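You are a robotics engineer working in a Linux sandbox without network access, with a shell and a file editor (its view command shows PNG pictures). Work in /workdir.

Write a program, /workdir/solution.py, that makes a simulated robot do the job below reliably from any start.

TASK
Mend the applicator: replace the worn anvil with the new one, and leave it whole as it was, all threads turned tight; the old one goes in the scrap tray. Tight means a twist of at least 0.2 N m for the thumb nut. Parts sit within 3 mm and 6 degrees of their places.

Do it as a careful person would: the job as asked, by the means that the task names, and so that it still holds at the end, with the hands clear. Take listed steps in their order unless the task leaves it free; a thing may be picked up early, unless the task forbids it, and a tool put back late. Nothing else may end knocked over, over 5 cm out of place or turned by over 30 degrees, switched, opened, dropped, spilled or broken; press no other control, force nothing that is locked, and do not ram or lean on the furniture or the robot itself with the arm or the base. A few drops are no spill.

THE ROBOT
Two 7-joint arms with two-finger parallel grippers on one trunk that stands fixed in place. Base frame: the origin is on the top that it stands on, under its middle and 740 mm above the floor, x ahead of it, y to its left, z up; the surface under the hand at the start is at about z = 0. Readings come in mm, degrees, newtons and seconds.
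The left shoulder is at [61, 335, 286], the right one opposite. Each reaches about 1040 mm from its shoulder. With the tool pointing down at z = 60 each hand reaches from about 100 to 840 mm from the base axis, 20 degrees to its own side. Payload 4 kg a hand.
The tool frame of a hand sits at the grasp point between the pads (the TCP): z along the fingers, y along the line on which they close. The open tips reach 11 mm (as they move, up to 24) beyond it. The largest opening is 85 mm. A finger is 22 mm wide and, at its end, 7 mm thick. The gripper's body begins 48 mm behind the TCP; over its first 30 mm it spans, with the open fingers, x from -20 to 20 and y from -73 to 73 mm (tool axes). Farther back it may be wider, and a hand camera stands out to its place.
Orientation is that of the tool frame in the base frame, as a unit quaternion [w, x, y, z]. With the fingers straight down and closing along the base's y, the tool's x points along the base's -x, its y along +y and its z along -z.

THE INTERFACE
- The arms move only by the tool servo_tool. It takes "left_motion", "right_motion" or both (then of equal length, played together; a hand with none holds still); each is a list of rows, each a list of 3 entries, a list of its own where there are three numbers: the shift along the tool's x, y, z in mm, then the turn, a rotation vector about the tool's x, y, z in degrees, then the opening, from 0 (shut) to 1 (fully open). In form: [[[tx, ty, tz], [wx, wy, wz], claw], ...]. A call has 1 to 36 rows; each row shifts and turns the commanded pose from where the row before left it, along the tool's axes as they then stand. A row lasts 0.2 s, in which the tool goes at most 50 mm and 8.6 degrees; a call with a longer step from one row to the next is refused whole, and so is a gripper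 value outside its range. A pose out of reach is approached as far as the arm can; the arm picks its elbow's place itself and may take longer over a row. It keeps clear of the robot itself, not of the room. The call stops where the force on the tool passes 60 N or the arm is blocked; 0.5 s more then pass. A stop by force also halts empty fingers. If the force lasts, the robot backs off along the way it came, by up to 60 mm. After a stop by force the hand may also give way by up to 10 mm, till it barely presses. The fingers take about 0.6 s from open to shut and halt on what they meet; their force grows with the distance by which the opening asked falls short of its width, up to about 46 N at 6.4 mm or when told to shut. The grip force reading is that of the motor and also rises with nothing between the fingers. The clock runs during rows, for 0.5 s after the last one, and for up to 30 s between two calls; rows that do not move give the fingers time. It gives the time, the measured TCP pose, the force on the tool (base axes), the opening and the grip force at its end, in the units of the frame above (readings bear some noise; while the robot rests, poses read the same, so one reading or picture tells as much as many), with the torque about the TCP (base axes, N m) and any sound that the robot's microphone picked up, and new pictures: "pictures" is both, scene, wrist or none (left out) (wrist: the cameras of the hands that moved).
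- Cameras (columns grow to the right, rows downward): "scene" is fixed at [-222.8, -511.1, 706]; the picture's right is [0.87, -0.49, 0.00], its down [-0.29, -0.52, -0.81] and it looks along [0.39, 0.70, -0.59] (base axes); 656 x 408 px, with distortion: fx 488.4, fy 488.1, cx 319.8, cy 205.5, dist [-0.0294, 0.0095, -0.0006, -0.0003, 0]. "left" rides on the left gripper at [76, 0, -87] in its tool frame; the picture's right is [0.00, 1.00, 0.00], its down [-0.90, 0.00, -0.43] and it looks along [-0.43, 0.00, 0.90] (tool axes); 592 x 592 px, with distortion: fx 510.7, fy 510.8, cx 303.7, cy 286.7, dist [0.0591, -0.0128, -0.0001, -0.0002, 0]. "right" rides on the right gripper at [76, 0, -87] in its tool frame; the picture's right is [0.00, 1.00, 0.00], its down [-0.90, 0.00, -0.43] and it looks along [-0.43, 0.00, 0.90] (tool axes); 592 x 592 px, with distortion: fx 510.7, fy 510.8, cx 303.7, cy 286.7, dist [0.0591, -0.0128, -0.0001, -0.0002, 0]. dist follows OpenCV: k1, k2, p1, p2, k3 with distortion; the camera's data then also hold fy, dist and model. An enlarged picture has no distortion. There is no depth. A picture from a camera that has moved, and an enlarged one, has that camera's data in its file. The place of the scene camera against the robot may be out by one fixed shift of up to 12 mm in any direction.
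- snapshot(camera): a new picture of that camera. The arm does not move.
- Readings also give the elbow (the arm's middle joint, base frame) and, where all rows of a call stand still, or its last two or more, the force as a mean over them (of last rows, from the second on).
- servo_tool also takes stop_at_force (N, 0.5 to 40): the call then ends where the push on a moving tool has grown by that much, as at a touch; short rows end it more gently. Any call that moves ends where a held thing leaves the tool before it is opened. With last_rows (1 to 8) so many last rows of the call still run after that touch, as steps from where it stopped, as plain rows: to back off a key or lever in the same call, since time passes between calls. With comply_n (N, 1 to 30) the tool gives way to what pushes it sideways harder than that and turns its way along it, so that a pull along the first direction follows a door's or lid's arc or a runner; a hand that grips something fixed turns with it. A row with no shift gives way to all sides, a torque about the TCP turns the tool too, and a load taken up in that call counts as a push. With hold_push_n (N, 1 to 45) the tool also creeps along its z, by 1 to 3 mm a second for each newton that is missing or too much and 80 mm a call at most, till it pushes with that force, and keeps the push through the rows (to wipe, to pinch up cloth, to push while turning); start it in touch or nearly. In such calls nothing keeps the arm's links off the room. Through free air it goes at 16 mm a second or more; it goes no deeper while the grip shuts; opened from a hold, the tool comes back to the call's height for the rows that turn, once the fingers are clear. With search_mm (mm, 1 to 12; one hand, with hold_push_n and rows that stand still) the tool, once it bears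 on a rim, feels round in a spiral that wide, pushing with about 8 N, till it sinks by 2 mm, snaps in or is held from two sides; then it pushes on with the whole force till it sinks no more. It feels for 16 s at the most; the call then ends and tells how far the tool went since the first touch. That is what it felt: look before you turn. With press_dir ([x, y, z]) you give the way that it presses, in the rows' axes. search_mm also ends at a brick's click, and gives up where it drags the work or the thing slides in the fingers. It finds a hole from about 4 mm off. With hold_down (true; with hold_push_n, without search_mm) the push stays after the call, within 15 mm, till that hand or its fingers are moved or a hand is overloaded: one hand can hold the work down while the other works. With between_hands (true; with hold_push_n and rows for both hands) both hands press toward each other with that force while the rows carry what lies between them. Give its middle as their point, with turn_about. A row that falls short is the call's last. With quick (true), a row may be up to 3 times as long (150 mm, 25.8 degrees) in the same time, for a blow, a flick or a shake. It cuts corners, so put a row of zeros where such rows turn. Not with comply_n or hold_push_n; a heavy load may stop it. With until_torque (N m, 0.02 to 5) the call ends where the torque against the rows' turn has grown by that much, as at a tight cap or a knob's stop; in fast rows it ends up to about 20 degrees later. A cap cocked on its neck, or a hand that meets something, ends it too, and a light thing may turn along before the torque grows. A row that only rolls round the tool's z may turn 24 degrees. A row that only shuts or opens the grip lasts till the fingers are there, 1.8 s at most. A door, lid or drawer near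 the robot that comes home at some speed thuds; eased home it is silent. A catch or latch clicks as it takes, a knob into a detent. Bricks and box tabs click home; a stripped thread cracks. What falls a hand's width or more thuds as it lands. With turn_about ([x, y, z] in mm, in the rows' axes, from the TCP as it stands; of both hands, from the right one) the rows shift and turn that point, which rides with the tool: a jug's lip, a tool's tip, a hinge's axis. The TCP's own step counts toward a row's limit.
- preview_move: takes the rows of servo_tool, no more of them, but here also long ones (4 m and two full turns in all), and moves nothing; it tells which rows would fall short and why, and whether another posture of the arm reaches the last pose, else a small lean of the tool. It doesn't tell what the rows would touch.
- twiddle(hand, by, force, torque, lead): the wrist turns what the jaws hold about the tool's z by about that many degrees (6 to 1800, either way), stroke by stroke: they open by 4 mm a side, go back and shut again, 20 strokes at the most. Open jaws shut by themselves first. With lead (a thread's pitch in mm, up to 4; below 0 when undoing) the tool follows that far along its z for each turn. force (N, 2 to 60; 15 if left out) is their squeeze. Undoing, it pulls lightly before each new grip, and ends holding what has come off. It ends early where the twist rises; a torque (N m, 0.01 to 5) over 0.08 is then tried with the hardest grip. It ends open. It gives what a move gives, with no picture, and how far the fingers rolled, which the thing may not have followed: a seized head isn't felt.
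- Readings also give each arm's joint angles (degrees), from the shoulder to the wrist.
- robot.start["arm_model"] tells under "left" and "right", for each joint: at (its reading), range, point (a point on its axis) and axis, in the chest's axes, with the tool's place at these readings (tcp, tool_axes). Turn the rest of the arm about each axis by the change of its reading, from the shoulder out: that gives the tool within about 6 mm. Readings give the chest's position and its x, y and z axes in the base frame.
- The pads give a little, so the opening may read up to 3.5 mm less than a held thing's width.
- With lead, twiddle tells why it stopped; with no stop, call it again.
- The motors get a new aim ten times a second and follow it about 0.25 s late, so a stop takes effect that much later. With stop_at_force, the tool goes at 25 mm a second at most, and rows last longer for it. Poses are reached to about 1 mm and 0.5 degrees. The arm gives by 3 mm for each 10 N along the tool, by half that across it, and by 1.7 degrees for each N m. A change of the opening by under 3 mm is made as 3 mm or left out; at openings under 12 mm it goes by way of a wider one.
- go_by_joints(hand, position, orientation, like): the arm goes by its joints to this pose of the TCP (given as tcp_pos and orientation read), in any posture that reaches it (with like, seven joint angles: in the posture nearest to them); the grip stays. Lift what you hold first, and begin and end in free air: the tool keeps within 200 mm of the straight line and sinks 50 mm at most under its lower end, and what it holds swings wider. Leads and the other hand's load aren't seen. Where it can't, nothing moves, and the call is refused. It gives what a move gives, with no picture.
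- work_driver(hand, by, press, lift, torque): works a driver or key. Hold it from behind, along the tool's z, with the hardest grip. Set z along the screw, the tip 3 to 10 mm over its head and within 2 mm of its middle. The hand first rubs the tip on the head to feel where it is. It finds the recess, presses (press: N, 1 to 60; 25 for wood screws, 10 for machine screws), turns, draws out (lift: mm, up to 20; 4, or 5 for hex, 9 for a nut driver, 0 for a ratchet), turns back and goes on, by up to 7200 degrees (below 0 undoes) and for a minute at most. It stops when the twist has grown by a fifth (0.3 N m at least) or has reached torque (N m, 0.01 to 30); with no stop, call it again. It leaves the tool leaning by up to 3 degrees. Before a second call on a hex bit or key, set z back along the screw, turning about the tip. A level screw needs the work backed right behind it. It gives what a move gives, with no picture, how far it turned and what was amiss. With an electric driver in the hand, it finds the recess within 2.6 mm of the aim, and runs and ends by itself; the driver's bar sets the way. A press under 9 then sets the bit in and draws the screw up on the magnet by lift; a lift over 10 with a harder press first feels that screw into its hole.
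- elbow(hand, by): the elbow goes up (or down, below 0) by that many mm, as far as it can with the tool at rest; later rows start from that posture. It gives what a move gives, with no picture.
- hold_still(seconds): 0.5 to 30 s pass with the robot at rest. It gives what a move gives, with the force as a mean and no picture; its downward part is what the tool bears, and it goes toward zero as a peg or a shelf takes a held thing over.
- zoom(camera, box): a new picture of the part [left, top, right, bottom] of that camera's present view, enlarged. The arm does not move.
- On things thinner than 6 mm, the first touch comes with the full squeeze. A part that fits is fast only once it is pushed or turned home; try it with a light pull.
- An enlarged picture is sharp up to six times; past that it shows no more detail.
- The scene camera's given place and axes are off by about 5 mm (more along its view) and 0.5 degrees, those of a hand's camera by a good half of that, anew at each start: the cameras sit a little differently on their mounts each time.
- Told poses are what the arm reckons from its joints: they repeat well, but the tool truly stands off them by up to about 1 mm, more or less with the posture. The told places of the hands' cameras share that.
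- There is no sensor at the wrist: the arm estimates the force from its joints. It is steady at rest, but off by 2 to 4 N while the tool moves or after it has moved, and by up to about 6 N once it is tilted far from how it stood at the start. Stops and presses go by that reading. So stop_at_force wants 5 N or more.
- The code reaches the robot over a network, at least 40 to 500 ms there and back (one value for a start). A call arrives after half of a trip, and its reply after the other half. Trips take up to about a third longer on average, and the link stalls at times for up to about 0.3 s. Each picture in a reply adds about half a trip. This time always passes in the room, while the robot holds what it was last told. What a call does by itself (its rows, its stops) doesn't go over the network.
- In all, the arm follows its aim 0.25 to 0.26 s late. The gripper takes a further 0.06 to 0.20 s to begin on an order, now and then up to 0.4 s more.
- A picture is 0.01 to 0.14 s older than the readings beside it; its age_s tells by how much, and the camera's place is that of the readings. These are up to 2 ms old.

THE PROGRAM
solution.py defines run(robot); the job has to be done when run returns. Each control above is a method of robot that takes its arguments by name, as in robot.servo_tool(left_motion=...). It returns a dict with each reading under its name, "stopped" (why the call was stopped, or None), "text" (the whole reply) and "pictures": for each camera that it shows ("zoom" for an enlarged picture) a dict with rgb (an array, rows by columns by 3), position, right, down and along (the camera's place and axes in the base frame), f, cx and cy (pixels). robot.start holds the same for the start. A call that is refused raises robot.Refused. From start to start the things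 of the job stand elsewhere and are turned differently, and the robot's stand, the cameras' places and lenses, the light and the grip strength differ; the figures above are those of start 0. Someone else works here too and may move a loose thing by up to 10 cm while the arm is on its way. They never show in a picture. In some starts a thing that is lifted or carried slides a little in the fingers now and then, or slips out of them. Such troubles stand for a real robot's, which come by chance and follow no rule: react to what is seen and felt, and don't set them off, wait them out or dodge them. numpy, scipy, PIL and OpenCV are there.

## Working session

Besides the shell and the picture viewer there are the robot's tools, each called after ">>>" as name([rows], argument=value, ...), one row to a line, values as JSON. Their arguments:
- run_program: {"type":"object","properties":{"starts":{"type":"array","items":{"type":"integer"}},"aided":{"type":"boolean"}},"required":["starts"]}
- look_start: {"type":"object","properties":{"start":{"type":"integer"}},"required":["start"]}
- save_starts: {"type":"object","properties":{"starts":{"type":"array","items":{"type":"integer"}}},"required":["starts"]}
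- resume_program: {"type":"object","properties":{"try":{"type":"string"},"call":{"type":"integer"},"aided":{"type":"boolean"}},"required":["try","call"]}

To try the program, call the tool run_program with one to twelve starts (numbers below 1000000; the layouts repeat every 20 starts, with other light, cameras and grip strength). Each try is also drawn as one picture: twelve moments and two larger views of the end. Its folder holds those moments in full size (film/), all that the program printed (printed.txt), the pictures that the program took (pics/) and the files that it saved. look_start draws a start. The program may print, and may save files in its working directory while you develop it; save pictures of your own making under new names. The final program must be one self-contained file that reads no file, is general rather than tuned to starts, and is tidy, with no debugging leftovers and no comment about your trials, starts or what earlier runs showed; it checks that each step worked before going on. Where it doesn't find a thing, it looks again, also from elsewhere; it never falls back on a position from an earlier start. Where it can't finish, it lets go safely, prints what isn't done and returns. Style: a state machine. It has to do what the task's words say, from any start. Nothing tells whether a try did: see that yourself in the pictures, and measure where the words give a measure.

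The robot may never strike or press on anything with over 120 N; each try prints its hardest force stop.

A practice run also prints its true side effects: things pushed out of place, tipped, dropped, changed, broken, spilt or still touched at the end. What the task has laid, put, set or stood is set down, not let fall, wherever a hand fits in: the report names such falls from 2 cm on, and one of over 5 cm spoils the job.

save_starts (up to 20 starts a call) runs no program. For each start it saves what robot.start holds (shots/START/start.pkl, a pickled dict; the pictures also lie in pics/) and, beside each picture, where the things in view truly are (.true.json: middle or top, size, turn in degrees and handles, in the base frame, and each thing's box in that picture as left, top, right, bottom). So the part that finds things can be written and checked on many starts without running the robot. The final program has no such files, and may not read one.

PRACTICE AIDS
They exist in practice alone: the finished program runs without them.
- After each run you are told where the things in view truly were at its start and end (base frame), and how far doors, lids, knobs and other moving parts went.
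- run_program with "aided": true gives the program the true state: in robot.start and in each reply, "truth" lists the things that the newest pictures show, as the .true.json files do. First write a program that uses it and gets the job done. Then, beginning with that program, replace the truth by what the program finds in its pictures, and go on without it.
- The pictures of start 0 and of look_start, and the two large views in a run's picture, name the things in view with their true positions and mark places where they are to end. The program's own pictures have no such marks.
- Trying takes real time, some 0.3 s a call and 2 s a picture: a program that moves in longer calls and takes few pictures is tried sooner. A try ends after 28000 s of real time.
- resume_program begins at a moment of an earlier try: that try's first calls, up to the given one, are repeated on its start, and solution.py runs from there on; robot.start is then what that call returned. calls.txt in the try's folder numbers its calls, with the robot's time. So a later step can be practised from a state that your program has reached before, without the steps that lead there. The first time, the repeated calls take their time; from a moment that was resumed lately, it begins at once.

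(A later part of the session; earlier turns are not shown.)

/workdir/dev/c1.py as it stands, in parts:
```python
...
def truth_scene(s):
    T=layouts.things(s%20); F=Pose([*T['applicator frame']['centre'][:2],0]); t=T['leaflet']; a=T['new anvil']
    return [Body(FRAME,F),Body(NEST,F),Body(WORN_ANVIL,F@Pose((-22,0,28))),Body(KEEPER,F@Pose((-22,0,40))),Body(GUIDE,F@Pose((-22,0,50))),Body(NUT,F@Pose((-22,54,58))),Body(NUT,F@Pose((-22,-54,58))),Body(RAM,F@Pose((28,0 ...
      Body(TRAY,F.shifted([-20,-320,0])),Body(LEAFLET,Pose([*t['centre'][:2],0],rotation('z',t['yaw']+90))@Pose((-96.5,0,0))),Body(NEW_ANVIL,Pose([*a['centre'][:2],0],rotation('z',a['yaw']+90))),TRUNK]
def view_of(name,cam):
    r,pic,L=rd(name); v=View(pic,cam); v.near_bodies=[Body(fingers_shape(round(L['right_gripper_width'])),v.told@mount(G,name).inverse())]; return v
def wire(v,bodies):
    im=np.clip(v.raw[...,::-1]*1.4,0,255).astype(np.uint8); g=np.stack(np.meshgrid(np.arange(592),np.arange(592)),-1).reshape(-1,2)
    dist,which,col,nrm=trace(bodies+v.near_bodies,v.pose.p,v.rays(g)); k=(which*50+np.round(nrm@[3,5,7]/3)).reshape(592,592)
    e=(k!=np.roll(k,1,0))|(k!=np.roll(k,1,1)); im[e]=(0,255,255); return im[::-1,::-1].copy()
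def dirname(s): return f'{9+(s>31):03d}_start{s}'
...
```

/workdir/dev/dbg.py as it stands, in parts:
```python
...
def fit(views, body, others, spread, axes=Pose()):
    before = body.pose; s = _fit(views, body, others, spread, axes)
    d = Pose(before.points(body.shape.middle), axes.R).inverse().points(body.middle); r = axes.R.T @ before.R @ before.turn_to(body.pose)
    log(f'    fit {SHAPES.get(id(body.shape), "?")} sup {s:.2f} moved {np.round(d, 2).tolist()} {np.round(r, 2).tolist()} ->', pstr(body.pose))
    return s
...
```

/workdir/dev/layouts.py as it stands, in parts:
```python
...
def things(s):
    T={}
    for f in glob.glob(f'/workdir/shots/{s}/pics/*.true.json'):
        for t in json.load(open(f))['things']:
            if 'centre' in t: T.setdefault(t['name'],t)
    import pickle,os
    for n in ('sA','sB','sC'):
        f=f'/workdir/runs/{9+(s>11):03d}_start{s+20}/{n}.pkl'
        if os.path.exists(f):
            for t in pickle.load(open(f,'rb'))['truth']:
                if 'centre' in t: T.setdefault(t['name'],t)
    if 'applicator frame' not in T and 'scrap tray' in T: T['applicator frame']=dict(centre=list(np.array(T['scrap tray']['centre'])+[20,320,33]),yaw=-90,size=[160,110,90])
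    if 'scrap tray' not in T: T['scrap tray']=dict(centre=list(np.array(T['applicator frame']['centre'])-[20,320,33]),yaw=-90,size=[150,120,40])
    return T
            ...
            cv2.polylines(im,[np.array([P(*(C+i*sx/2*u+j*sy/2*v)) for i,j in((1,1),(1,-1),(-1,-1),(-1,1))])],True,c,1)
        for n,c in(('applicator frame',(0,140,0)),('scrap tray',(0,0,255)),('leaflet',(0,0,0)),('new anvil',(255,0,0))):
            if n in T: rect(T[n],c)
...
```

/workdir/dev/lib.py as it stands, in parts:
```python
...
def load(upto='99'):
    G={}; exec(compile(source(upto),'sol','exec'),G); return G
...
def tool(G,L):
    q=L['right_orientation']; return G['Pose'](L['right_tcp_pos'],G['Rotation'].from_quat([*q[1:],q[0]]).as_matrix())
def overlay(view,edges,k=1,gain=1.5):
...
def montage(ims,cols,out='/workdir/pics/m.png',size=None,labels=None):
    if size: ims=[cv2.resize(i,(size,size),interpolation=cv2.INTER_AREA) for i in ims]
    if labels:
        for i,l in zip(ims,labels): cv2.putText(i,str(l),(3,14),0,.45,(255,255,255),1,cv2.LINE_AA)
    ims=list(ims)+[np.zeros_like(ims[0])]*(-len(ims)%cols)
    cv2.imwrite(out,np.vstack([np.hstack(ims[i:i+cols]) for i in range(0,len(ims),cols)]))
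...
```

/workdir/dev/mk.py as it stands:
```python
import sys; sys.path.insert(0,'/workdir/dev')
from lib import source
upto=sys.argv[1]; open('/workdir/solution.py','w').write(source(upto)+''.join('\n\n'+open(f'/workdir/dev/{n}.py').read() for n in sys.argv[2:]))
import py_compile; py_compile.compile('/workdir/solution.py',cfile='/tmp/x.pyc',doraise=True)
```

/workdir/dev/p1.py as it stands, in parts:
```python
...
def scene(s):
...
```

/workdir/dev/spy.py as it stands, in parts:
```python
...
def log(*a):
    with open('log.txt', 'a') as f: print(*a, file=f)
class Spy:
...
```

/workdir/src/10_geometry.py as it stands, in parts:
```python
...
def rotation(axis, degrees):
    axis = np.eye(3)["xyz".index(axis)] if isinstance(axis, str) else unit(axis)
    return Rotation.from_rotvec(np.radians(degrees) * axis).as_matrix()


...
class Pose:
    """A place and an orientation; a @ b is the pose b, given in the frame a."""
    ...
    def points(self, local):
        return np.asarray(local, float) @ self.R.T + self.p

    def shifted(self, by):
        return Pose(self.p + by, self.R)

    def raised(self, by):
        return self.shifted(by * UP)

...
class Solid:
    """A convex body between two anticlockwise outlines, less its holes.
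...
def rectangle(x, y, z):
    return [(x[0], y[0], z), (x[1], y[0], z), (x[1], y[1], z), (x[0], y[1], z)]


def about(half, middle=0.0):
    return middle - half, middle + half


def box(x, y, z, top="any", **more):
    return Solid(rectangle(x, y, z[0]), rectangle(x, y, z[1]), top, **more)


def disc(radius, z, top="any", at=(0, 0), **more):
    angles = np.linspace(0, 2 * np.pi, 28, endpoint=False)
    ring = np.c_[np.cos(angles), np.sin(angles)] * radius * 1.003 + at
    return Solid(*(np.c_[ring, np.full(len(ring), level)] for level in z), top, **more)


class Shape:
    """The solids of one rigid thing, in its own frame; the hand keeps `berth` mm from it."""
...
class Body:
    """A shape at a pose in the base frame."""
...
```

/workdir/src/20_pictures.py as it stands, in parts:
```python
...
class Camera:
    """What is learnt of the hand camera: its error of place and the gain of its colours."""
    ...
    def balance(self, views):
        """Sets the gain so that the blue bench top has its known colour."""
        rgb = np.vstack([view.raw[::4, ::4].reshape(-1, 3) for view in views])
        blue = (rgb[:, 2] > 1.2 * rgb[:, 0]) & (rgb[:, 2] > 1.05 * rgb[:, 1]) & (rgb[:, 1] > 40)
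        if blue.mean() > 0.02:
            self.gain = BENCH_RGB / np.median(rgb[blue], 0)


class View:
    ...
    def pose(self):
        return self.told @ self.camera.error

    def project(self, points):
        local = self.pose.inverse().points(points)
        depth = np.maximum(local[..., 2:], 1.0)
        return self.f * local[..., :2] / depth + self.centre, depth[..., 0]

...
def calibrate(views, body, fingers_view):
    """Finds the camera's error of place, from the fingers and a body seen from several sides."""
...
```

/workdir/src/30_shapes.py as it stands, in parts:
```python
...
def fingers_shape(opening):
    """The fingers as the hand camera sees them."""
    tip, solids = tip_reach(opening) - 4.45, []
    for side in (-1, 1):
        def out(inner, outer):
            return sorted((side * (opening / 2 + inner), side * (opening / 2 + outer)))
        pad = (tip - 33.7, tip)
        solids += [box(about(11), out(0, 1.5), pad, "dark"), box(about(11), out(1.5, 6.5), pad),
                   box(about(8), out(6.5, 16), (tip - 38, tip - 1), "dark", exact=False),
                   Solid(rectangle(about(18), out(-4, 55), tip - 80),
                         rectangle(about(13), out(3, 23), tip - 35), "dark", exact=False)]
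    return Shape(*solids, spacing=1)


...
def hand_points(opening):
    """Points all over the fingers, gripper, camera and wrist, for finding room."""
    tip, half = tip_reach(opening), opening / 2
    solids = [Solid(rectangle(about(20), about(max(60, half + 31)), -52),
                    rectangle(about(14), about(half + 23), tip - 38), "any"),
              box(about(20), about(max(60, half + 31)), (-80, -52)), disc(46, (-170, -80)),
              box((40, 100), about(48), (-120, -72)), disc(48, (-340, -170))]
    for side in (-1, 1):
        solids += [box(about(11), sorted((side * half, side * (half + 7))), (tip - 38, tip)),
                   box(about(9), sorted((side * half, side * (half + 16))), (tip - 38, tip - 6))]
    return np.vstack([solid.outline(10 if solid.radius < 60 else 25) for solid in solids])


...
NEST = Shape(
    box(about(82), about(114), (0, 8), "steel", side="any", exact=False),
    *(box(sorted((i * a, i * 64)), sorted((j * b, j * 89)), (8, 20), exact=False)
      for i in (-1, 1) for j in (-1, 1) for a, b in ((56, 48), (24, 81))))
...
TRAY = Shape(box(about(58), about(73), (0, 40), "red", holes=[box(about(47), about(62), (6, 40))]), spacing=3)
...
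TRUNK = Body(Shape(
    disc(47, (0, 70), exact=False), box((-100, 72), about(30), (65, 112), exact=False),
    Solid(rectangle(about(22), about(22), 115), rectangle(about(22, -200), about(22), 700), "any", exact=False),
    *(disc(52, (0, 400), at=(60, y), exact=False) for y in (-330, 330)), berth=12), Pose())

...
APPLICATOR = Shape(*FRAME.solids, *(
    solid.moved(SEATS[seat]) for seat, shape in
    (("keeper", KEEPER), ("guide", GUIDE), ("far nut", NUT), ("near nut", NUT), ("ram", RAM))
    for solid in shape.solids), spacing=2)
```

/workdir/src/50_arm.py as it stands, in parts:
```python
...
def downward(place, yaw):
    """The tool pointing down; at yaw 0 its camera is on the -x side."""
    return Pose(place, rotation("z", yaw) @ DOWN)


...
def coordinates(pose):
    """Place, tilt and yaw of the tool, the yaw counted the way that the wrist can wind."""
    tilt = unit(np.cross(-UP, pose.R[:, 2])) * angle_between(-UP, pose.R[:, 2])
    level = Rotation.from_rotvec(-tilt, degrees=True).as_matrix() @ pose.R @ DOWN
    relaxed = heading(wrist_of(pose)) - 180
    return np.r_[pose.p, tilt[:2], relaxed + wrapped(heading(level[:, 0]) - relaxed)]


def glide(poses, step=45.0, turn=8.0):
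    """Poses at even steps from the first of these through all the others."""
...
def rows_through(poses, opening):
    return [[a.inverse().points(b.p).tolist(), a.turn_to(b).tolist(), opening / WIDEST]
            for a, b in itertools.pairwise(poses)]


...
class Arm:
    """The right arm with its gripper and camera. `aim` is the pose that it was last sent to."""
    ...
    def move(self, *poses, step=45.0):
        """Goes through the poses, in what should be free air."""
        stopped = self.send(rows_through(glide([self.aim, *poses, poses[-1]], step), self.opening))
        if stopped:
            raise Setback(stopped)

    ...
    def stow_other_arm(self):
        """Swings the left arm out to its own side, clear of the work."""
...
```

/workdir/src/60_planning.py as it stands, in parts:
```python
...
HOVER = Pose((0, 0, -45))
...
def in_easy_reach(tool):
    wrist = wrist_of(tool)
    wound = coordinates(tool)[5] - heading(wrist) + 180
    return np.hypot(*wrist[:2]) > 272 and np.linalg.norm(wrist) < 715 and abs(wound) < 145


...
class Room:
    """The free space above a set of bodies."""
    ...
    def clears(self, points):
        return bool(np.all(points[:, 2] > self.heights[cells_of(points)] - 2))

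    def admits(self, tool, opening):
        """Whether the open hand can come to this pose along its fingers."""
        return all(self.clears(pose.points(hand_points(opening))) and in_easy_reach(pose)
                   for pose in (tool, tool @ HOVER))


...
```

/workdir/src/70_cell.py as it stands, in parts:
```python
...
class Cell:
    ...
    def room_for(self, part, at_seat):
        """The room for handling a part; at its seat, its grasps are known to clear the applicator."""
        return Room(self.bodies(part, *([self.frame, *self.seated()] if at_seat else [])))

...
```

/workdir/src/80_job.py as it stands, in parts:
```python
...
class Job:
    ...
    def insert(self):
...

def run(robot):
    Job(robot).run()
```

View /workdir/pics/m.png

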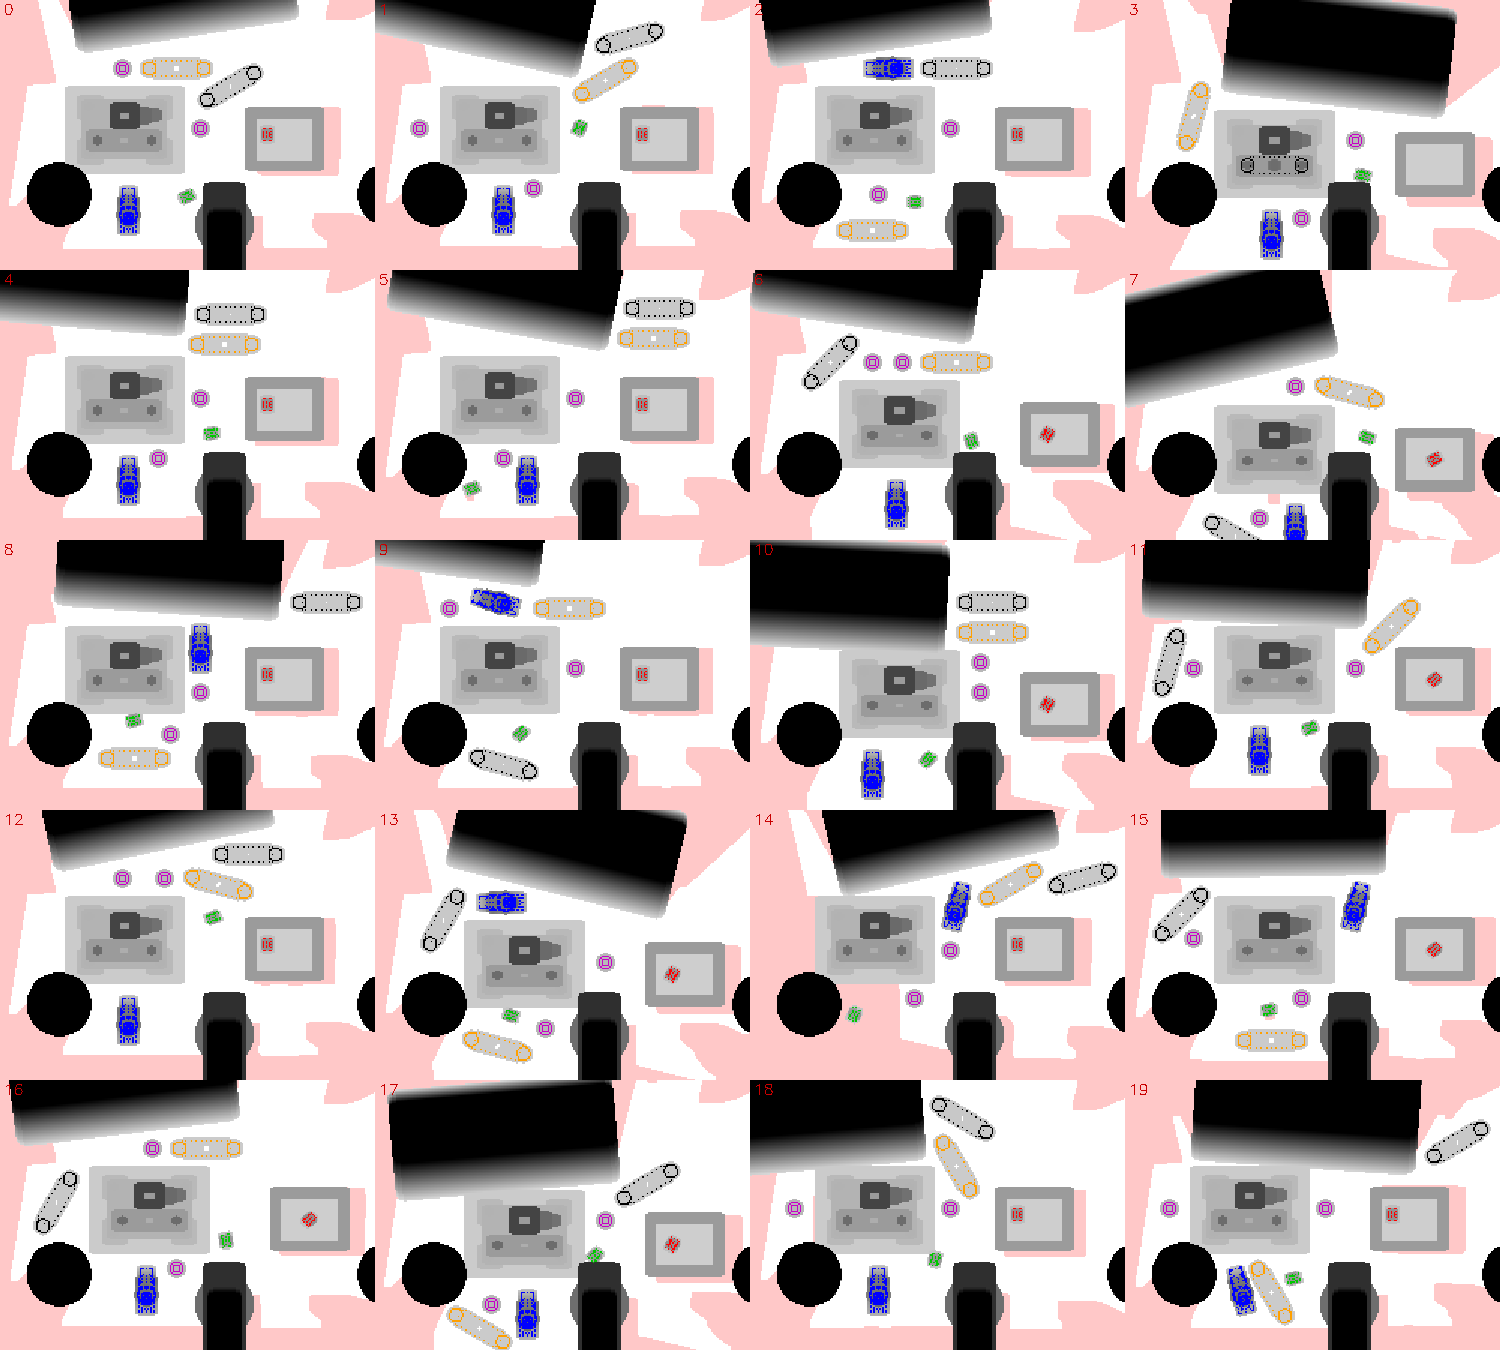

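```bash
cd /workdir && python - <<'EOF'
import sys; sys.path.insert(0,'/workdir/dev')
import layouts
A={s:(layouts.things(s)['new anvil']['centre'][:2],layouts.things(s)['new anvil']['yaw']+90,layouts.things(s)['applicator frame']['centre'][:2]) for s in range(20)}
from lib import *
K={}
for s in range(20):
    st=pickle.load(open(f'shots/{s}/start.pkl','rb')); K[s]=st['right_tcp_pos']
open('dev/e2.py','w').write(f'A={ {s:(list(map(float,a)),b,list(map(float,c))) for s,(a,b,c) in A.items()} }\nK={K}\n'+'''
def run(robot):
    s = min(K, key=lambda k: np.linalg.norm(np.array(K[k]) - robot.start['right_tcp_pos'])); spy = Spy(robot); a = Arm(spy); a.stow_other_arm()
    a.move(a.aim.raised(60), downward((170, 60, 360), -90), downward((170, 60, 230), -90))
    P = Pose((*A[s][0], 0), rotation('z', A[s][1])); log('layout', s, A[s]); F = Pose((*A[s][2], 0))
    rooms = []
    for b in (0, 3, 6, 9, 12, 15, 21):
        TRUNK.shape.berth = b; rooms.append((b, Room([TRUNK])))
    rest = Room([Body(APPLICATOR, F), Body(NEST, F), Body(TRAY, F.shifted((-20, -320, 0)))])
    for spin in (0, 90, 180, 270):
        for lean in (0, 15, -15, 30, -30, 45, -45):
            tool = P @ Pose(R=rotation('z', spin)) @ Pose((0, 0, 44), rotation('y', -lean)) @ downward((0, 0, 0), 0)
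            if not in_easy_reach(tool): continue
            ok = [b for b, r in rooms if r.clears(tool.points(hand_points(30)))]
            rows = rows_through(glide([a.aim, Pose(a.aim.p, tool.R), Pose((*(tool @ HOVER).p[:2], 230), tool.R), tool @ HOVER, tool], 400, 45), 30)
            t = robot.preview_move(right_motion=rows)['text']
            log('R', s, spin, lean, 'yaw %.0f' % coordinates(tool)[5], 'berth', max(ok, default=-1), 'rest', rest.admits(tool, 30), 'OK' if 'every row' in t else t[t.index('('):t.index('degrees') if 'degrees' in t else 200][:110])
''')
EOF
python dev/mk.py 60 spy e2
```

```text
(no output)
```

>>> run_program(starts=[0,5,6,14,17,10,11], aided=true)

```text
start 0: the program ran to its end; ended at 15 s after 22 calls; force stops 0; side effects: none; picture: runs/012_start0/film.png
truly, at the start (base frame, mm): anvil keeper middle [168.0, 200.0, 45.0], turned -90.0 degrees; terminal guide middle [168.0, 200.0, 54.0], turned -90.0 degrees; applicator ram middle [197.0, 200.0, 92.0], turned -90.0 degrees; thumb nut middle [168.0, 254.0, 68.0], turned -90.0 degrees; thumb nut middle [168.0, 146.0, 68.0], turned -90.0 degrees; worn anvil middle [168.0, 200.0, 50.0], turned -90.0 degrees; scrap tray top [170.0, -120.0, 6.0], turned -90.0 degrees; leaflet middle [485.0, 89.0, 133.0], turned -81.0 degrees; applicator frame middle [190.0, 200.0, 53.0], turned -90.0 degrees; scrap tray middle [170.0, -120.0, 20.0], turned -90.0 degrees
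truly, at the end (base frame, mm): new anvil middle [56.0, 75.0, 22.0], turned -68.0 degrees; anvil keeper middle [168.0, 200.0, 45.0], turned -90.0 degrees; terminal guide middle [168.0, 200.0, 54.0], turned -90.0 degrees; applicator ram middle [197.0, 200.0, 92.0], turned -90.0 degrees; thumb nut middle [168.0, 254.0, 68.0], turned -90.0 degrees; thumb nut middle [168.0, 146.0, 68.0], turned -90.0 degrees; worn anvil middle [168.0, 200.0, 50.0], turned -90.0 degrees; scrap tray top [170.0, -120.0, 6.0], turned -90.0 degrees; applicator frame middle [190.0, 200.0, 53.0], turned -90.0 degrees; scrap tray middle [170.0, -120.0, 20.0], turned -90.0 degrees; leaflet middle [485.0, 89.0, 133.0], turned -81.0 degrees

start 5: the program ran to its end; ended at 18 s after 22 calls; force stops 0; side effects: none; picture: runs/012_start5/film.png
truly, at the start (base frame, mm): new anvil middle [12.0, 255.0, 22.0], turned -69.0 degrees; anvil keeper middle [168.0, 200.0, 45.0], turned -90.0 degrees; terminal guide middle [168.0, 200.0, 54.0], turned -90.0 degrees; applicator ram middle [197.0, 200.0, 92.0], turned -90.0 degrees; thumb nut middle [168.0, 254.0, 68.0], turned -90.0 degrees; thumb nut middle [168.0, 146.0, 68.0], turned -90.0 degrees; worn anvil middle [168.0, 200.0, 50.0], turned -90.0 degrees; scrap tray top [170.0, -120.0, 6.0], turned -90.0 degrees; leaflet middle [436.0, 186.0, 133.0], turned -101.0 degrees; applicator frame middle [190.0, 200.0, 53.0], turned -90.0 degrees; scrap tray middle [170.0, -120.0, 20.0], turned -90.0 degrees
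truly, at the end (base frame, mm): new anvil middle [12.0, 255.0, 22.0], turned -69.0 degrees; anvil keeper middle [168.0, 200.0, 45.0], turned -90.0 degrees; terminal guide middle [168.0, 200.0, 54.0], turned -90.0 degrees; applicator ram middle [197.0, 200.0, 92.0], turned -90.0 degrees; thumb nut middle [168.0, 254.0, 68.0], turned -90.0 degrees; thumb nut middle [168.0, 146.0, 68.0], turned -90.0 degrees; worn anvil middle [168.0, 200.0, 50.0], turned -90.0 degrees; scrap tray top [170.0, -120.0, 6.0], turned -90.0 degrees; applicator frame middle [190.0, 200.0, 53.0], turned -90.0 degrees; scrap tray middle [170.0, -120.0, 20.0], turned -90.0 degrees; leaflet middle [436.0, 186.0, 133.0], turned -101.0 degrees

start 6: the program ran to its end; ended at 12 s after 21 calls; force stops 0; side effects: none; picture: runs/012_start6/film.png
truly, at the start (base frame, mm): new anvil middle [107.0, 6.0, 22.0], turned 17.0 degrees; anvil keeper middle [118.0, 150.0, 45.0], turned -90.0 degrees; terminal guide middle [118.0, 150.0, 54.0], turned -90.0 degrees; applicator ram middle [147.0, 150.0, 92.0], turned -90.0 degrees; thumb nut middle [118.0, 204.0, 68.0], turned -90.0 degrees; thumb nut middle [118.0, 96.0, 68.0], turned -90.0 degrees; worn anvil middle [118.0, 150.0, 50.0], turned -90.0 degrees; scrap tray top [120.0, -170.0, 6.0], turned -90.0 degrees; leaflet middle [444.0, 212.0, 133.0], turned -99.0 degrees
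truly, at the end (base frame, mm): new anvil middle [107.0, 6.0, 22.0], turned 17.0 degrees; anvil keeper middle [118.0, 150.0, 45.0], turned -90.0 degrees; terminal guide middle [118.0, 150.0, 54.0], turned -90.0 degrees; applicator ram middle [147.0, 150.0, 92.0], turned -90.0 degrees; thumb nut middle [118.0, 204.0, 68.0], turned -90.0 degrees; thumb nut middle [118.0, 96.0, 68.0], turned -90.0 degrees; worn anvil middle [118.0, 150.0, 50.0], turned -90.0 degrees; scrap tray top [120.0, -170.0, 6.0], turned -90.0 degrees; applicator frame middle [140.0, 150.0, 53.0], turned -90.0 degrees; scrap tray middle [120.0, -170.0, 20.0], turned -90.0 degrees; leaflet middle [444.0, 212.0, 133.0], turned -99.0 degrees

start 14: the program ran to its end; ended at 16 s after 25 calls; force stops 0; side effects: none; picture: runs/012_start14/film.png
truly, at the start (base frame, mm): new anvil middle [40.0, 240.0, 22.0], turned -27.0 degrees; anvil keeper middle [168.0, 200.0, 45.0], turned -90.0 degrees; terminal guide middle [168.0, 200.0, 54.0], turned -90.0 degrees; applicator ram middle [197.0, 200.0, 92.0], turned -90.0 degrees; thumb nut middle [168.0, 254.0, 68.0], turned -90.0 degrees; thumb nut middle [168.0, 146.0, 68.0], turned -90.0 degrees; worn anvil middle [168.0, 200.0, 50.0], turned -90.0 degrees; scrap tray top [170.0, -120.0, 6.0], turned -90.0 degrees; leaflet middle [432.0, 70.0, 133.0], turned -77.0 degrees
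truly, at the end (base frame, mm): new anvil middle [40.0, 240.0, 22.0], turned -27.0 degrees; anvil keeper middle [168.0, 200.0, 45.0], turned -90.0 degrees; terminal guide middle [168.0, 200.0, 54.0], turned -90.0 degrees; applicator ram middle [197.0, 200.0, 92.0], turned -90.0 degrees; thumb nut middle [168.0, 254.0, 68.0], turned -90.0 degrees; thumb nut middle [168.0, 146.0, 68.0], turned -90.0 degrees; worn anvil middle [168.0, 200.0, 50.0], turned -90.0 degrees; scrap tray top [170.0, -120.0, 6.0], turned -90.0 degrees; applicator frame middle [190.0, 200.0, 53.0], turned -90.0 degrees; scrap tray middle [170.0, -120.0, 20.0], turned -90.0 degrees; leaflet middle [432.0, 70.0, 133.0], turned -77.0 degrees

start 17: the program ran to its end; ended at 15 s after 21 calls; force stops 0; side effects: none; picture: runs/012_start17/film.png
truly, at the start (base frame, mm): new anvil middle [98.0, 9.0, 22.0], turned 136.0 degrees; anvil keeper middle [118.0, 150.0, 45.0], turned -90.0 degrees; terminal guide middle [118.0, 150.0, 54.0], turned -90.0 degrees; applicator ram middle [147.0, 150.0, 92.0], turned -90.0 degrees; thumb nut middle [118.0, 204.0, 68.0], turned -90.0 degrees; thumb nut middle [118.0, 96.0, 68.0], turned -90.0 degrees; worn anvil middle [118.0, 150.0, 50.0], turned -90.0 degrees; scrap tray top [120.0, -170.0, 6.0], turned -90.0 degrees; leaflet middle [336.0, 191.0, 133.0], turned -85.0 degrees; applicator frame middle [140.0, 150.0, 53.0], turned -90.0 degrees; scrap tray middle [120.0, -170.0, 20.0], turned -90.0 degrees
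truly, at the end (base frame, mm): new anvil middle [98.0, 9.0, 22.0], turned 136.0 degrees; anvil keeper middle [118.0, 150.0, 45.0], turned -90.0 degrees; terminal guide middle [118.0, 150.0, 54.0], turned -90.0 degrees; applicator ram middle [147.0, 150.0, 92.0], turned -90.0 degrees; thumb nut middle [118.0, 204.0, 68.0], turned -90.0 degrees; thumb nut middle [118.0, 96.0, 68.0], turned -90.0 degrees; worn anvil middle [118.0, 150.0, 50.0], turned -90.0 degrees; scrap tray top [120.0, -170.0, 6.0], turned -90.0 degrees; applicator frame middle [140.0, 150.0, 53.0], turned -90.0 degrees; leaflet middle [336.0, 191.0, 133.0], turned -85.0 degrees; scrap tray middle [120.0, -170.0, 20.0], turned -90.0 degrees

start 10: the program ran to its end; ended at 18 s after 28 calls; force stops 0; side effects: none; picture: runs/012_start10/film.png
truly, at the start (base frame, mm): new anvil middle [10.0, 93.0, 22.0], turned -41.0 degrees; anvil keeper middle [118.0, 150.0, 45.0], turned -90.0 degrees; terminal guide middle [118.0, 150.0, 54.0], turned -90.0 degrees; applicator ram middle [147.0, 150.0, 92.0], turned -90.0 degrees; thumb nut middle [118.0, 204.0, 68.0], turned -90.0 degrees; thumb nut middle [118.0, 96.0, 68.0], turned -90.0 degrees; worn anvil middle [118.0, 150.0, 50.0], turned -90.0 degrees; scrap tray top [120.0, -170.0, 6.0], turned -90.0 degrees; leaflet middle [341.0, 279.0, 133.0], turned -93.0 degrees; applicator frame middle [140.0, 150.0, 53.0], turned -90.0 degrees
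truly, at the end (base frame, mm): new anvil middle [10.0, 93.0, 22.0], turned -41.0 degrees; anvil keeper middle [118.0, 150.0, 45.0], turned -90.0 degrees; terminal guide middle [118.0, 150.0, 54.0], turned -90.0 degrees; applicator ram middle [147.0, 150.0, 92.0], turned -90.0 degrees; thumb nut middle [118.0, 204.0, 68.0], turned -90.0 degrees; thumb nut middle [118.0, 96.0, 68.0], turned -90.0 degrees; worn anvil middle [118.0, 150.0, 50.0], turned -90.0 degrees; scrap tray top [120.0, -170.0, 6.0], turned -90.0 degrees; applicator frame middle [140.0, 150.0, 53.0], turned -90.0 degrees; leaflet middle [341.0, 279.0, 133.0], turned -93.0 degrees; scrap tray middle [120.0, -170.0, 20.0], turned -90.0 degrees

start 11: the program ran to its end; ended at 12 s after 24 calls; force stops 0; side effects: none; picture: runs/012_start11/film.png
truly, at the start (base frame, mm): new anvil middle [73.0, 79.0, 22.0], turned -69.0 degrees; anvil keeper middle [168.0, 150.0, 45.0], turned -90.0 degrees; terminal guide middle [168.0, 150.0, 54.0], turned -90.0 degrees; applicator ram middle [197.0, 150.0, 92.0], turned -90.0 degrees; thumb nut middle [168.0, 204.0, 68.0], turned -90.0 degrees; thumb nut middle [168.0, 96.0, 68.0], turned -90.0 degrees; worn anvil middle [168.0, 150.0, 50.0], turned -90.0 degrees; scrap tray top [170.0, -170.0, 6.0], turned -90.0 degrees; leaflet middle [393.0, 187.0, 133.0], turned -93.0 degrees; applicator frame middle [190.0, 150.0, 53.0], turned -90.0 degrees; scrap tray middle [170.0, -170.0, 20.0], turned -90.0 degrees
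truly, at the end (base frame, mm): new anvil middle [73.0, 79.0, 22.0], turned -69.0 degrees; anvil keeper middle [168.0, 150.0, 45.0], turned -90.0 degrees; terminal guide middle [168.0, 150.0, 54.0], turned -90.0 degrees; applicator ram middle [197.0, 150.0, 92.0], turned -90.0 degrees; thumb nut middle [168.0, 204.0, 68.0], turned -90.0 degrees; thumb nut middle [168.0, 96.0, 68.0], turned -90.0 degrees; worn anvil middle [168.0, 150.0, 50.0], turned -90.0 degrees; scrap tray top [170.0, -170.0, 6.0], turned -90.0 degrees; applicator frame middle [190.0, 150.0, 53.0], turned -90.0 degrees; leaflet middle [393.0, 187.0, 133.0], turned -93.0 degrees; scrap tray middle [170.0, -170.0, 20.0], turned -90.0 degrees
```

```bash
cd /workdir && for s in 0 5 6 14 17 10 11; do grep '^R' runs/012_start$s/log.txt | sed -E 's/\(row [0-9]+: the arm would meet //; s/; short by / /; s/ mm and.*//; s/^R //; s/rest True//' | awk '{printf "%s | ", $0} END {print ""}' | cut -c1-1100; echo; done
```

```text
0 0 0 yaw 22 berth -1  OK | 0 0 15 yaw 22 berth -1  the robot's body 26.0 | 0 0 -15 yaw 22 berth -1  OK | 0 0 30 yaw 22 berth -1  the robot's body 68.0 | 0 0 -30 yaw 22 berth 0  OK | 0 0 45 yaw 22 berth -1  the robot's body 139.0 | 0 0 -45 yaw 22 berth 6  OK | 0 180 0 yaw -158 berth -1  OK | 0 180 15 yaw -158 berth -1  OK | 0 180 -15 yaw -158 berth -1  the robot's body 70.0 | 0 180 30 yaw -158 berth 0 rest False OK | 0 180 -30 yaw -158 berth -1  the robot's body 83.0 | 0 180 45 yaw -158 berth 6 rest False OK | 0 180 -45 yaw -158 berth -1  the robot's body 144.0 | 0 270 0 yaw -68 berth 0  the robot's body 18.0 | 0 270 15 yaw -68 berth 6  the robot's body 15.0 | 0 270 -15 yaw -68 berth -1  the robot's body 22.0 | 0 270 30 yaw -68 berth 9  the robot's body 13.0 | 0 270 45 yaw -68 berth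 0  the other arm 101.0 | 

5 0 0 yaw 21 berth -1  the other arm 63.0 | 5 0 15 yaw 21 berth 6  the other arm 50.0 | 5 0 -15 yaw 21 berth -1  the other arm 71.0 | 5 0 30 yaw 21 berth 6  OK | 5 0 -30 yaw 21 berth -1  the other arm 78.0 | 5 0 45 yaw 21 berth 3  the robot's body 261.0 | 5 0 -45 yaw 21 berth -1  the other arm 79.0 | 5 180 0 yaw -159 berth -1  the other arm 63.0 | 5 180 15 yaw -159 berth -1  the other arm 71.0 | 5 180 -15 yaw -159 berth -1  the robot's body 50.0 | 5 180 30 yaw -159 berth -1 rest False the other arm 80.0 | 5 180 -30 yaw -159 berth -1  OK | 5 180 45 yaw -159 berth -1 rest False the other arm 79.0 | 5 180 -45 yaw -159 berth 0  the robot's body 263.0 | 5 270 0 yaw -69 berth -1  the other arm 63.0 | 5 270 15 yaw -69 berth -1  the other arm 124.0 | 5 270 -15 yaw -69 berth -1  the other arm 141.0 | 5 270 -30 yaw -69 berth -1  the robot's body 14.0 | 5 270 -45 yaw -69 berth -1  the robot's body 11.0 | 

6 90 0 yaw -163 berth 6  OK | 6 90 15 yaw -163 berth 9  OK | 6 90 -15 yaw -163 berth -1  OK | 6 90 30 yaw -163 berth 6  OK | 6 90 -30 yaw -163 berth -1  the robot's body 100.0 | 6 90 45 yaw -163 berth 3  OK | 6 90 -45 yaw -163 berth -1  the robot's body 0.0 | 6 180 0 yaw -73 berth -1  OK | 6 180 15 yaw -73 berth -1 rest False the robot's body 17.0 | 6 180 30 yaw -73 berth -1 rest False the robot's body 23.0 | 6 180 45 yaw -73 berth -1 rest False the robot's body 23.0 | 6 270 0 yaw 17 berth -1  OK | 6 270 15 yaw 17 berth -1  the robot's body 33.0 | 6 270 -15 yaw 17 berth 6  OK | 6 270 30 yaw 17 berth -1  the robot's body 25.0 | 6 270 -30 yaw 17 berth 6  OK | 6 270 45 yaw 17 berth -1  the robot's body 0.0 | 6 270 -45 yaw 17 berth 3  OK | 

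14 0 30 yaw 63 berth 12  OK | 14 0 45 yaw 63 berth -1  the robot's body 58.0 | 14 90 0 yaw -207 berth -1  the other arm 42.0 | 14 90 15 yaw -207 berth -1 rest False the other arm 24.0 | 14 90 -15 yaw -207 berth -1  the robot's body 57.0 | 14 90 30 yaw -207 berth -1 rest False the other arm 6.0 | 14 90 -30 yaw -207 berth -1  the other arm 73.0 | 14 90 45 yaw -207 berth 0 rest False the robot's body 39.0 | 14 90 -45 yaw -207 berth -1 rest False the other arm 90.0 | 14 180 0 yaw -117 berth -1  the other arm 47.0 | 14 180 15 yaw -117 berth -1  the other arm 64.0 | 14 180 -15 yaw -117 berth -1  the other arm 132.0 | 14 180 30 yaw -117 berth -1 rest False the other arm 98.0 | 14 180 -30 yaw -117 berth -1  OK | 14 180 -45 yaw -117 berth -1  the robot's body 56.0 | 14 270 0 yaw -27 berth -1  the other arm 42.0 | 14 270 15 yaw -27 berth -1  the other arm 57.0 | 14 270 -15 yaw -27 berth -1  the other arm 24.0 | 14 270 30 yaw -27 berth -1  the other arm 70.0 | 14 270 -30 yaw -27 berth -1  the other arm 6.0 | 14 270 45 yaw -27 berth -1 rest False the other arm 89.0 | 14 270 -45 yaw -27 berth -1 

17 0 0 yaw -134 berth -1  OK | 17 0 15 yaw -134 berth -1 rest False OK | 17 0 -15 yaw -134 berth -1  OK | 17 0 30 yaw -134 berth -1 rest False OK | 17 0 45 yaw -134 berth -1 rest False OK | 17 90 0 yaw -44 berth -1  OK | 17 90 15 yaw -44 berth -1  OK | 17 90 -15 yaw -44 berth -1  OK | 17 90 30 yaw -44 berth -1 rest False the robot's body 37.0 | 17 90 -30 yaw -44 berth -1 rest False OK | 17 90 45 yaw -44 berth -1 rest False the robot's body 95.0 | 17 180 0 yaw 46 berth -1  OK | 17 180 15 yaw 46 berth -1  OK | 17 270 0 yaw -224 berth -1  OK | 17 270 15 yaw -224 berth -1  OK | 17 270 -15 yaw -224 berth -1  OK | 17 270 30 yaw -224 berth -1 rest False OK | 17 270 -30 yaw -224 berth -1 rest False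 the robot's body 37.0 | 

10 0 0 yaw 49 berth -1  the robot's body 4.0 | 10 0 15 yaw 49 berth -1  the robot's body 52.0 | 10 0 -15 yaw 49 berth -1  OK | 10 0 30 yaw 49 berth -1  the robot's body 88.0 | 10 0 -30 yaw 49 berth 6 rest False OK | 10 0 45 yaw 49 berth -1  the robot's body 102.0 | 10 90 0 yaw -221 berth -1  the robot's body 18.0 | 10 90 15 yaw -221 berth -1  the robot's body 82.0 | 10 90 -15 yaw -221 berth 6  the robot's body 15.0 | 10 90 30 yaw -221 berth -1  the robot's body 84.0 | 10 90 45 yaw -221 berth -1  the robot's body 66.0 | 10 180 0 yaw -131 berth 6  OK | 10 180 15 yaw -131 berth 15 rest False OK | 10 180 -15 yaw -131 berth -1  the robot's body 12.0 | 10 180 30 yaw -131 berth 15 rest False OK | 10 180 -30 yaw -131 berth -1  the robot's body 53.0 | 10 180 45 yaw -131 berth 12 rest False OK | 10 180 -45 yaw -131 berth -1  the robot's body 76.0 | 10 270 0 yaw -41 berth 3  the robot's body 18.0 | 10 270 15 yaw -41 berth 6  the robot's body 15.0 | 10 270 -15 yaw -41 berth -1  the robot's body 83.0 | 10 270 30 yaw -41 berth 12  the robot's body 11.0 | 10 270 -30 yaw -41 berth -1  the robot's bo

11 0 0 yaw 21 berth -1  OK | 11 0 15 yaw 21 berth -1  the robot's body 76.0 | 11 0 -15 yaw 21 berth -1  OK | 11 0 30 yaw 21 berth -1  the robot's body 64.0 | 11 0 -30 yaw 21 berth 12  OK | 11 0 45 yaw 21 berth -1  the robot's body 126.0 | 11 0 -45 yaw 21 berth 9 rest False OK | 11 90 30 yaw -249 berth -1 rest False the robot's body 38.0 | 11 180 0 yaw -159 berth -1  OK | 11 180 15 yaw -159 berth 9 rest False OK | 11 180 -15 yaw -159 berth -1  OK | 11 180 30 yaw -159 berth 12 rest False OK | 11 180 -30 yaw -159 berth -1  the robot's body 65.0 | 11 180 45 yaw -159 berth 9 rest False OK | 11 180 -45 yaw -159 berth -1  the robot's body 127.0 | 11 270 0 yaw -69 berth 6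  OK | 11 270 15 yaw -69 berth 15  OK | 11 270 -15 yaw -69 berth -1  the robot's body 17.0 | 11 270 30 yaw -69 berth 6  OK | 11 270 -30 yaw -69 berth -1 rest False the robot's body 38.0 | 11 270 45 yaw -69 berth -1  (row 3: joint 6 at its end (1 is at the shoulder) 5.0 | 
```

```bash
cd /workdir && rm -f pics/m.png && cd dev && python - <<'EOF'
from c1 import *
ims=[]
for s,n in((37,'sB'),(37,'sA'),(20,'sB')):
    v=view_of(f'{dirname(s)}/{n}',Camera()); v.raw=255*(v.raw/255)**0.6/1.4; im=wire(v,[TRUNK]); p=591-v.project(np.array([20,0,80.]))[0]; x,y=np.clip(p.astype(int),130,461)
    ims.append(cv2.resize(im[y-130:y+130,x-130:x+130],(500,500),interpolation=cv2.INTER_CUBIC))
montage(ims,3)
EOF
```

```text
(no output)
```

View /workdir/pics/m.png

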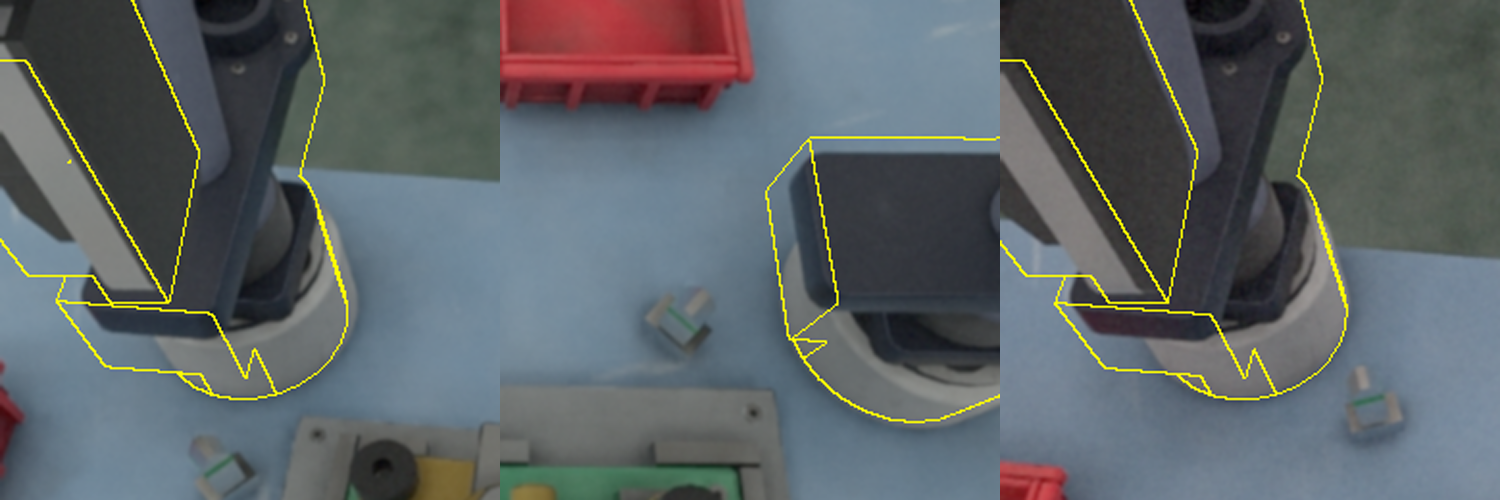

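```bash
cd /workdir/dev && export OMP_NUM_THREADS=1 && rm -f ../pics/m.png && python - <<'EOF'
from c1 import *
ims=[]
for s in (37,26,20):
    cam=Camera(); T=truth_scene(s); V=[view_of(f'{dirname(s)}/{n}',cam) for n in('sC','sA','sB')]; cam.balance(V)
    F=Body(APPLICATOR,T[0].pose); C=[view_of(f'{dirname(s)}/{n}',cam) for n in('c0','c1','c2')]; calibrate(C,F,view_of(f'{dirname(s)}/f26',cam))
    W=V+C+[view_of(f'{dirname(s)}/{n}',cam) for n in('a0','a1','a2') if glob.glob(f'/workdir/runs/{dirname(s)}/{n}.pkl')]
    for v in W: v.near_bodies=v.near_bodies+[Body(Shape(TRUNK.shape.solids[2]),Pose())]
    best=[]
    for hw in (25,26.5,28):
        for th in (12,16,20):
            b=Body(Shape(box((-30,66),about(hw),(112-th,112),'any')),Pose()); su=fit(W,b,[],(4,2,5,.05,.05,.3)); best.append((su,hw,th,b))
    su,hw,th,b=max(best,key=lambda e:e[0]); print(s,'%.2f'%su,hw,th,b.pose.p)
    for v in V[1:]:
        v.raw=255*(v.raw/255)**0.6/1.4; v.near_bodies=[]; im=wire(v,[b]); p=591-v.project(np.array([40,0,100.]))[0]; x,y=np.clip(p.astype(int),80,511)
        ims.append(cv2.resize(im[y-80:y+80,x-80:x+80],(250,250),interpolation=cv2.INTER_CUBIC))
montage(ims,6)
EOF
```

```text
37 0.65 26.5 16 [ 7.66  4.83 -4.08]
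26 0.62 26.5 16 [ 6.78  3.56 -4.72]
20 0.63 26.5 16 [  4.03  -1.11 -10.9 ]
```

View /workdir/pics/m.png

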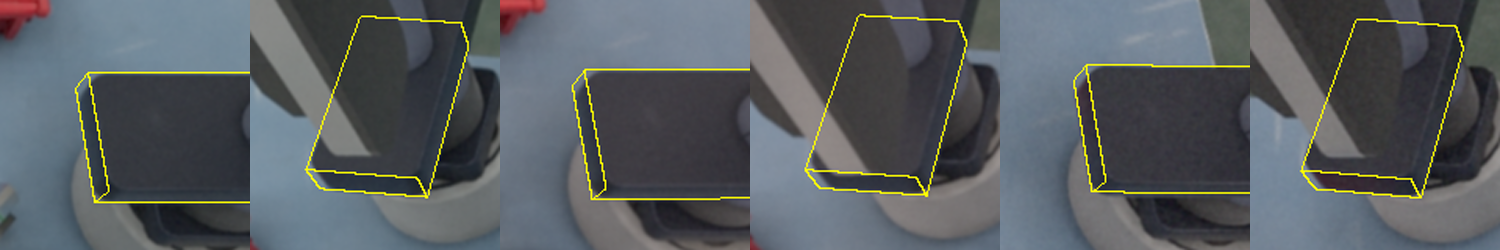

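```bash
cd /workdir && python - <<'EOF'
p='src/30_shapes.py'; s=open(p).read()
old=s[s.index('    solids = [Solid(rectangle(about(20), about(max(60'):s.index('    for side in (-1, 1):\n        solids += [box(about(11), sorted((side * half')]
new='''    solids = [Solid(rectangle(about(13), about(max(66, half + 31)), -68),
                    rectangle(about(13), about(half + 32), tip - 49), "any"),
              box(about(20), about(half + 22), (-80, tip - 42)), disc(38, (-135, -76)),
              box((40, 100), about(48), (-120, -72)), disc(48, (-340, -135))]
'''
s=s.replace(old,new)
s=s.replace("box((-100, 72), about(30), (65, 112), exact=False)","box((-100, 71), about(27.5), (86, 105), exact=False)").replace("berth=12), Pose())","berth=3), Pose())")
s=s.replace("disc(52, (0, 400), at=(60, y)","disc(58, (0, 400), at=(60, y)")
open(p,'w').write(s)
EOF
cat > dev/p2.py <<'EOF'
from p1 import *
for s in range(20,40):
    job=scene(s); c=job.cell; p=c.parts['new anvil']; out=[]
    r0=c.room_for(p,False); r1=Room(c.fixtures)
    for lean in (0,10,-10,20,-20,30,-30,40,-40):
      for spin in (0,180,90,270):
        for z in (44,49):
            tool=p.pose@Pose(R=rotation('z',spin))@Pose((0,0,z),rotation('y',-lean))@downward((0,0,0),0)
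            a,b=r0.admits(tool,30),r1.admits(tool,30)
            if b: out.append(f'{spin}/{lean}{"h" if z>44 else ""}{"" if a else "*"}'); break
    print(s%20,' '.join(out[:12]))
EOF
cd dev && python p2.py
```

```text
0 270/0h 270/10 270/20 180/30* 270/30 0/-30 0/-40
1 180/0 90/0 270/0 180/10 90/10 270/10 180/-10 90/-10 270/-10 90/20 270/20 90/-20
2 0/0 180/0 90/0 0/10 180/10 90/10 0/-10 180/-10 90/-10 0/20* 180/20 0/-20
3 180/0 180/10 180/-10h 180/20 0/-20 180/30 0/-30 180/40h 0/-40
4 0/0h 180/0 180/10 0/-10 180/-10 180/20 0/-20 180/-20h 180/30 0/-30 180/40 0/-40
5 0/20
6 90/0 90/10 90/-10h 90/20 270/-20 90/30 270/-30 270/-40
7 180/0 180/10 0/-10 180/-10 180/20 0/-20 180/-20h 180/30 0/-30 180/40 0/-40
8 0/0 180/0* 0/10 180/10h* 0/-10 180/-10 270/-10 0/20 0/-20 180/-20 270/-20 0/30
9 0/0 180/0 90/0 270/0 0/10 180/10* 90/10 270/10 0/-10 180/-10 90/-10 270/-10
10 180/0 270/0h 180/10* 270/10 90/-10 180/20* 270/20 180/30h* 270/30 270/40
11 180/0 270/0 180/10* 270/10 180/-10 270/-10 180/20* 270/20 0/-20 180/30h* 0/-30 0/-40*
12 0/0 180/0 90/0 270/0 0/10 180/10 90/10 270/10 0/-10 180/-10 90/-10 270/-10
13 0/0* 180/0 0/10h* 180/10 0/-10 180/-10 90/-10 180/20 0/-20 180/-20 90/-20 180/30
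14 0/20 0/30
15 0/0 180/0 270/0 0/10 180/10* 0/-10 180/-10 270/-10 0/20 180/20* 0/-20 180/-20
16 180/0h 90/0 270/0h 90/10 180/-10h 90/-10 270/-10 90/20 90/-20h 270/-20 90/30 270/-30
17 
18 180/0 180/10* 90/10 180/-10 270/-10 180/20* 90/20 180/-20h 270/-20 90/30 270/-30 90/40
19 0/0 180/0 270/0 0/10 180/10 270/10 0/-10 180/-10 270/-10 0/20 180/20* 0/-20
```

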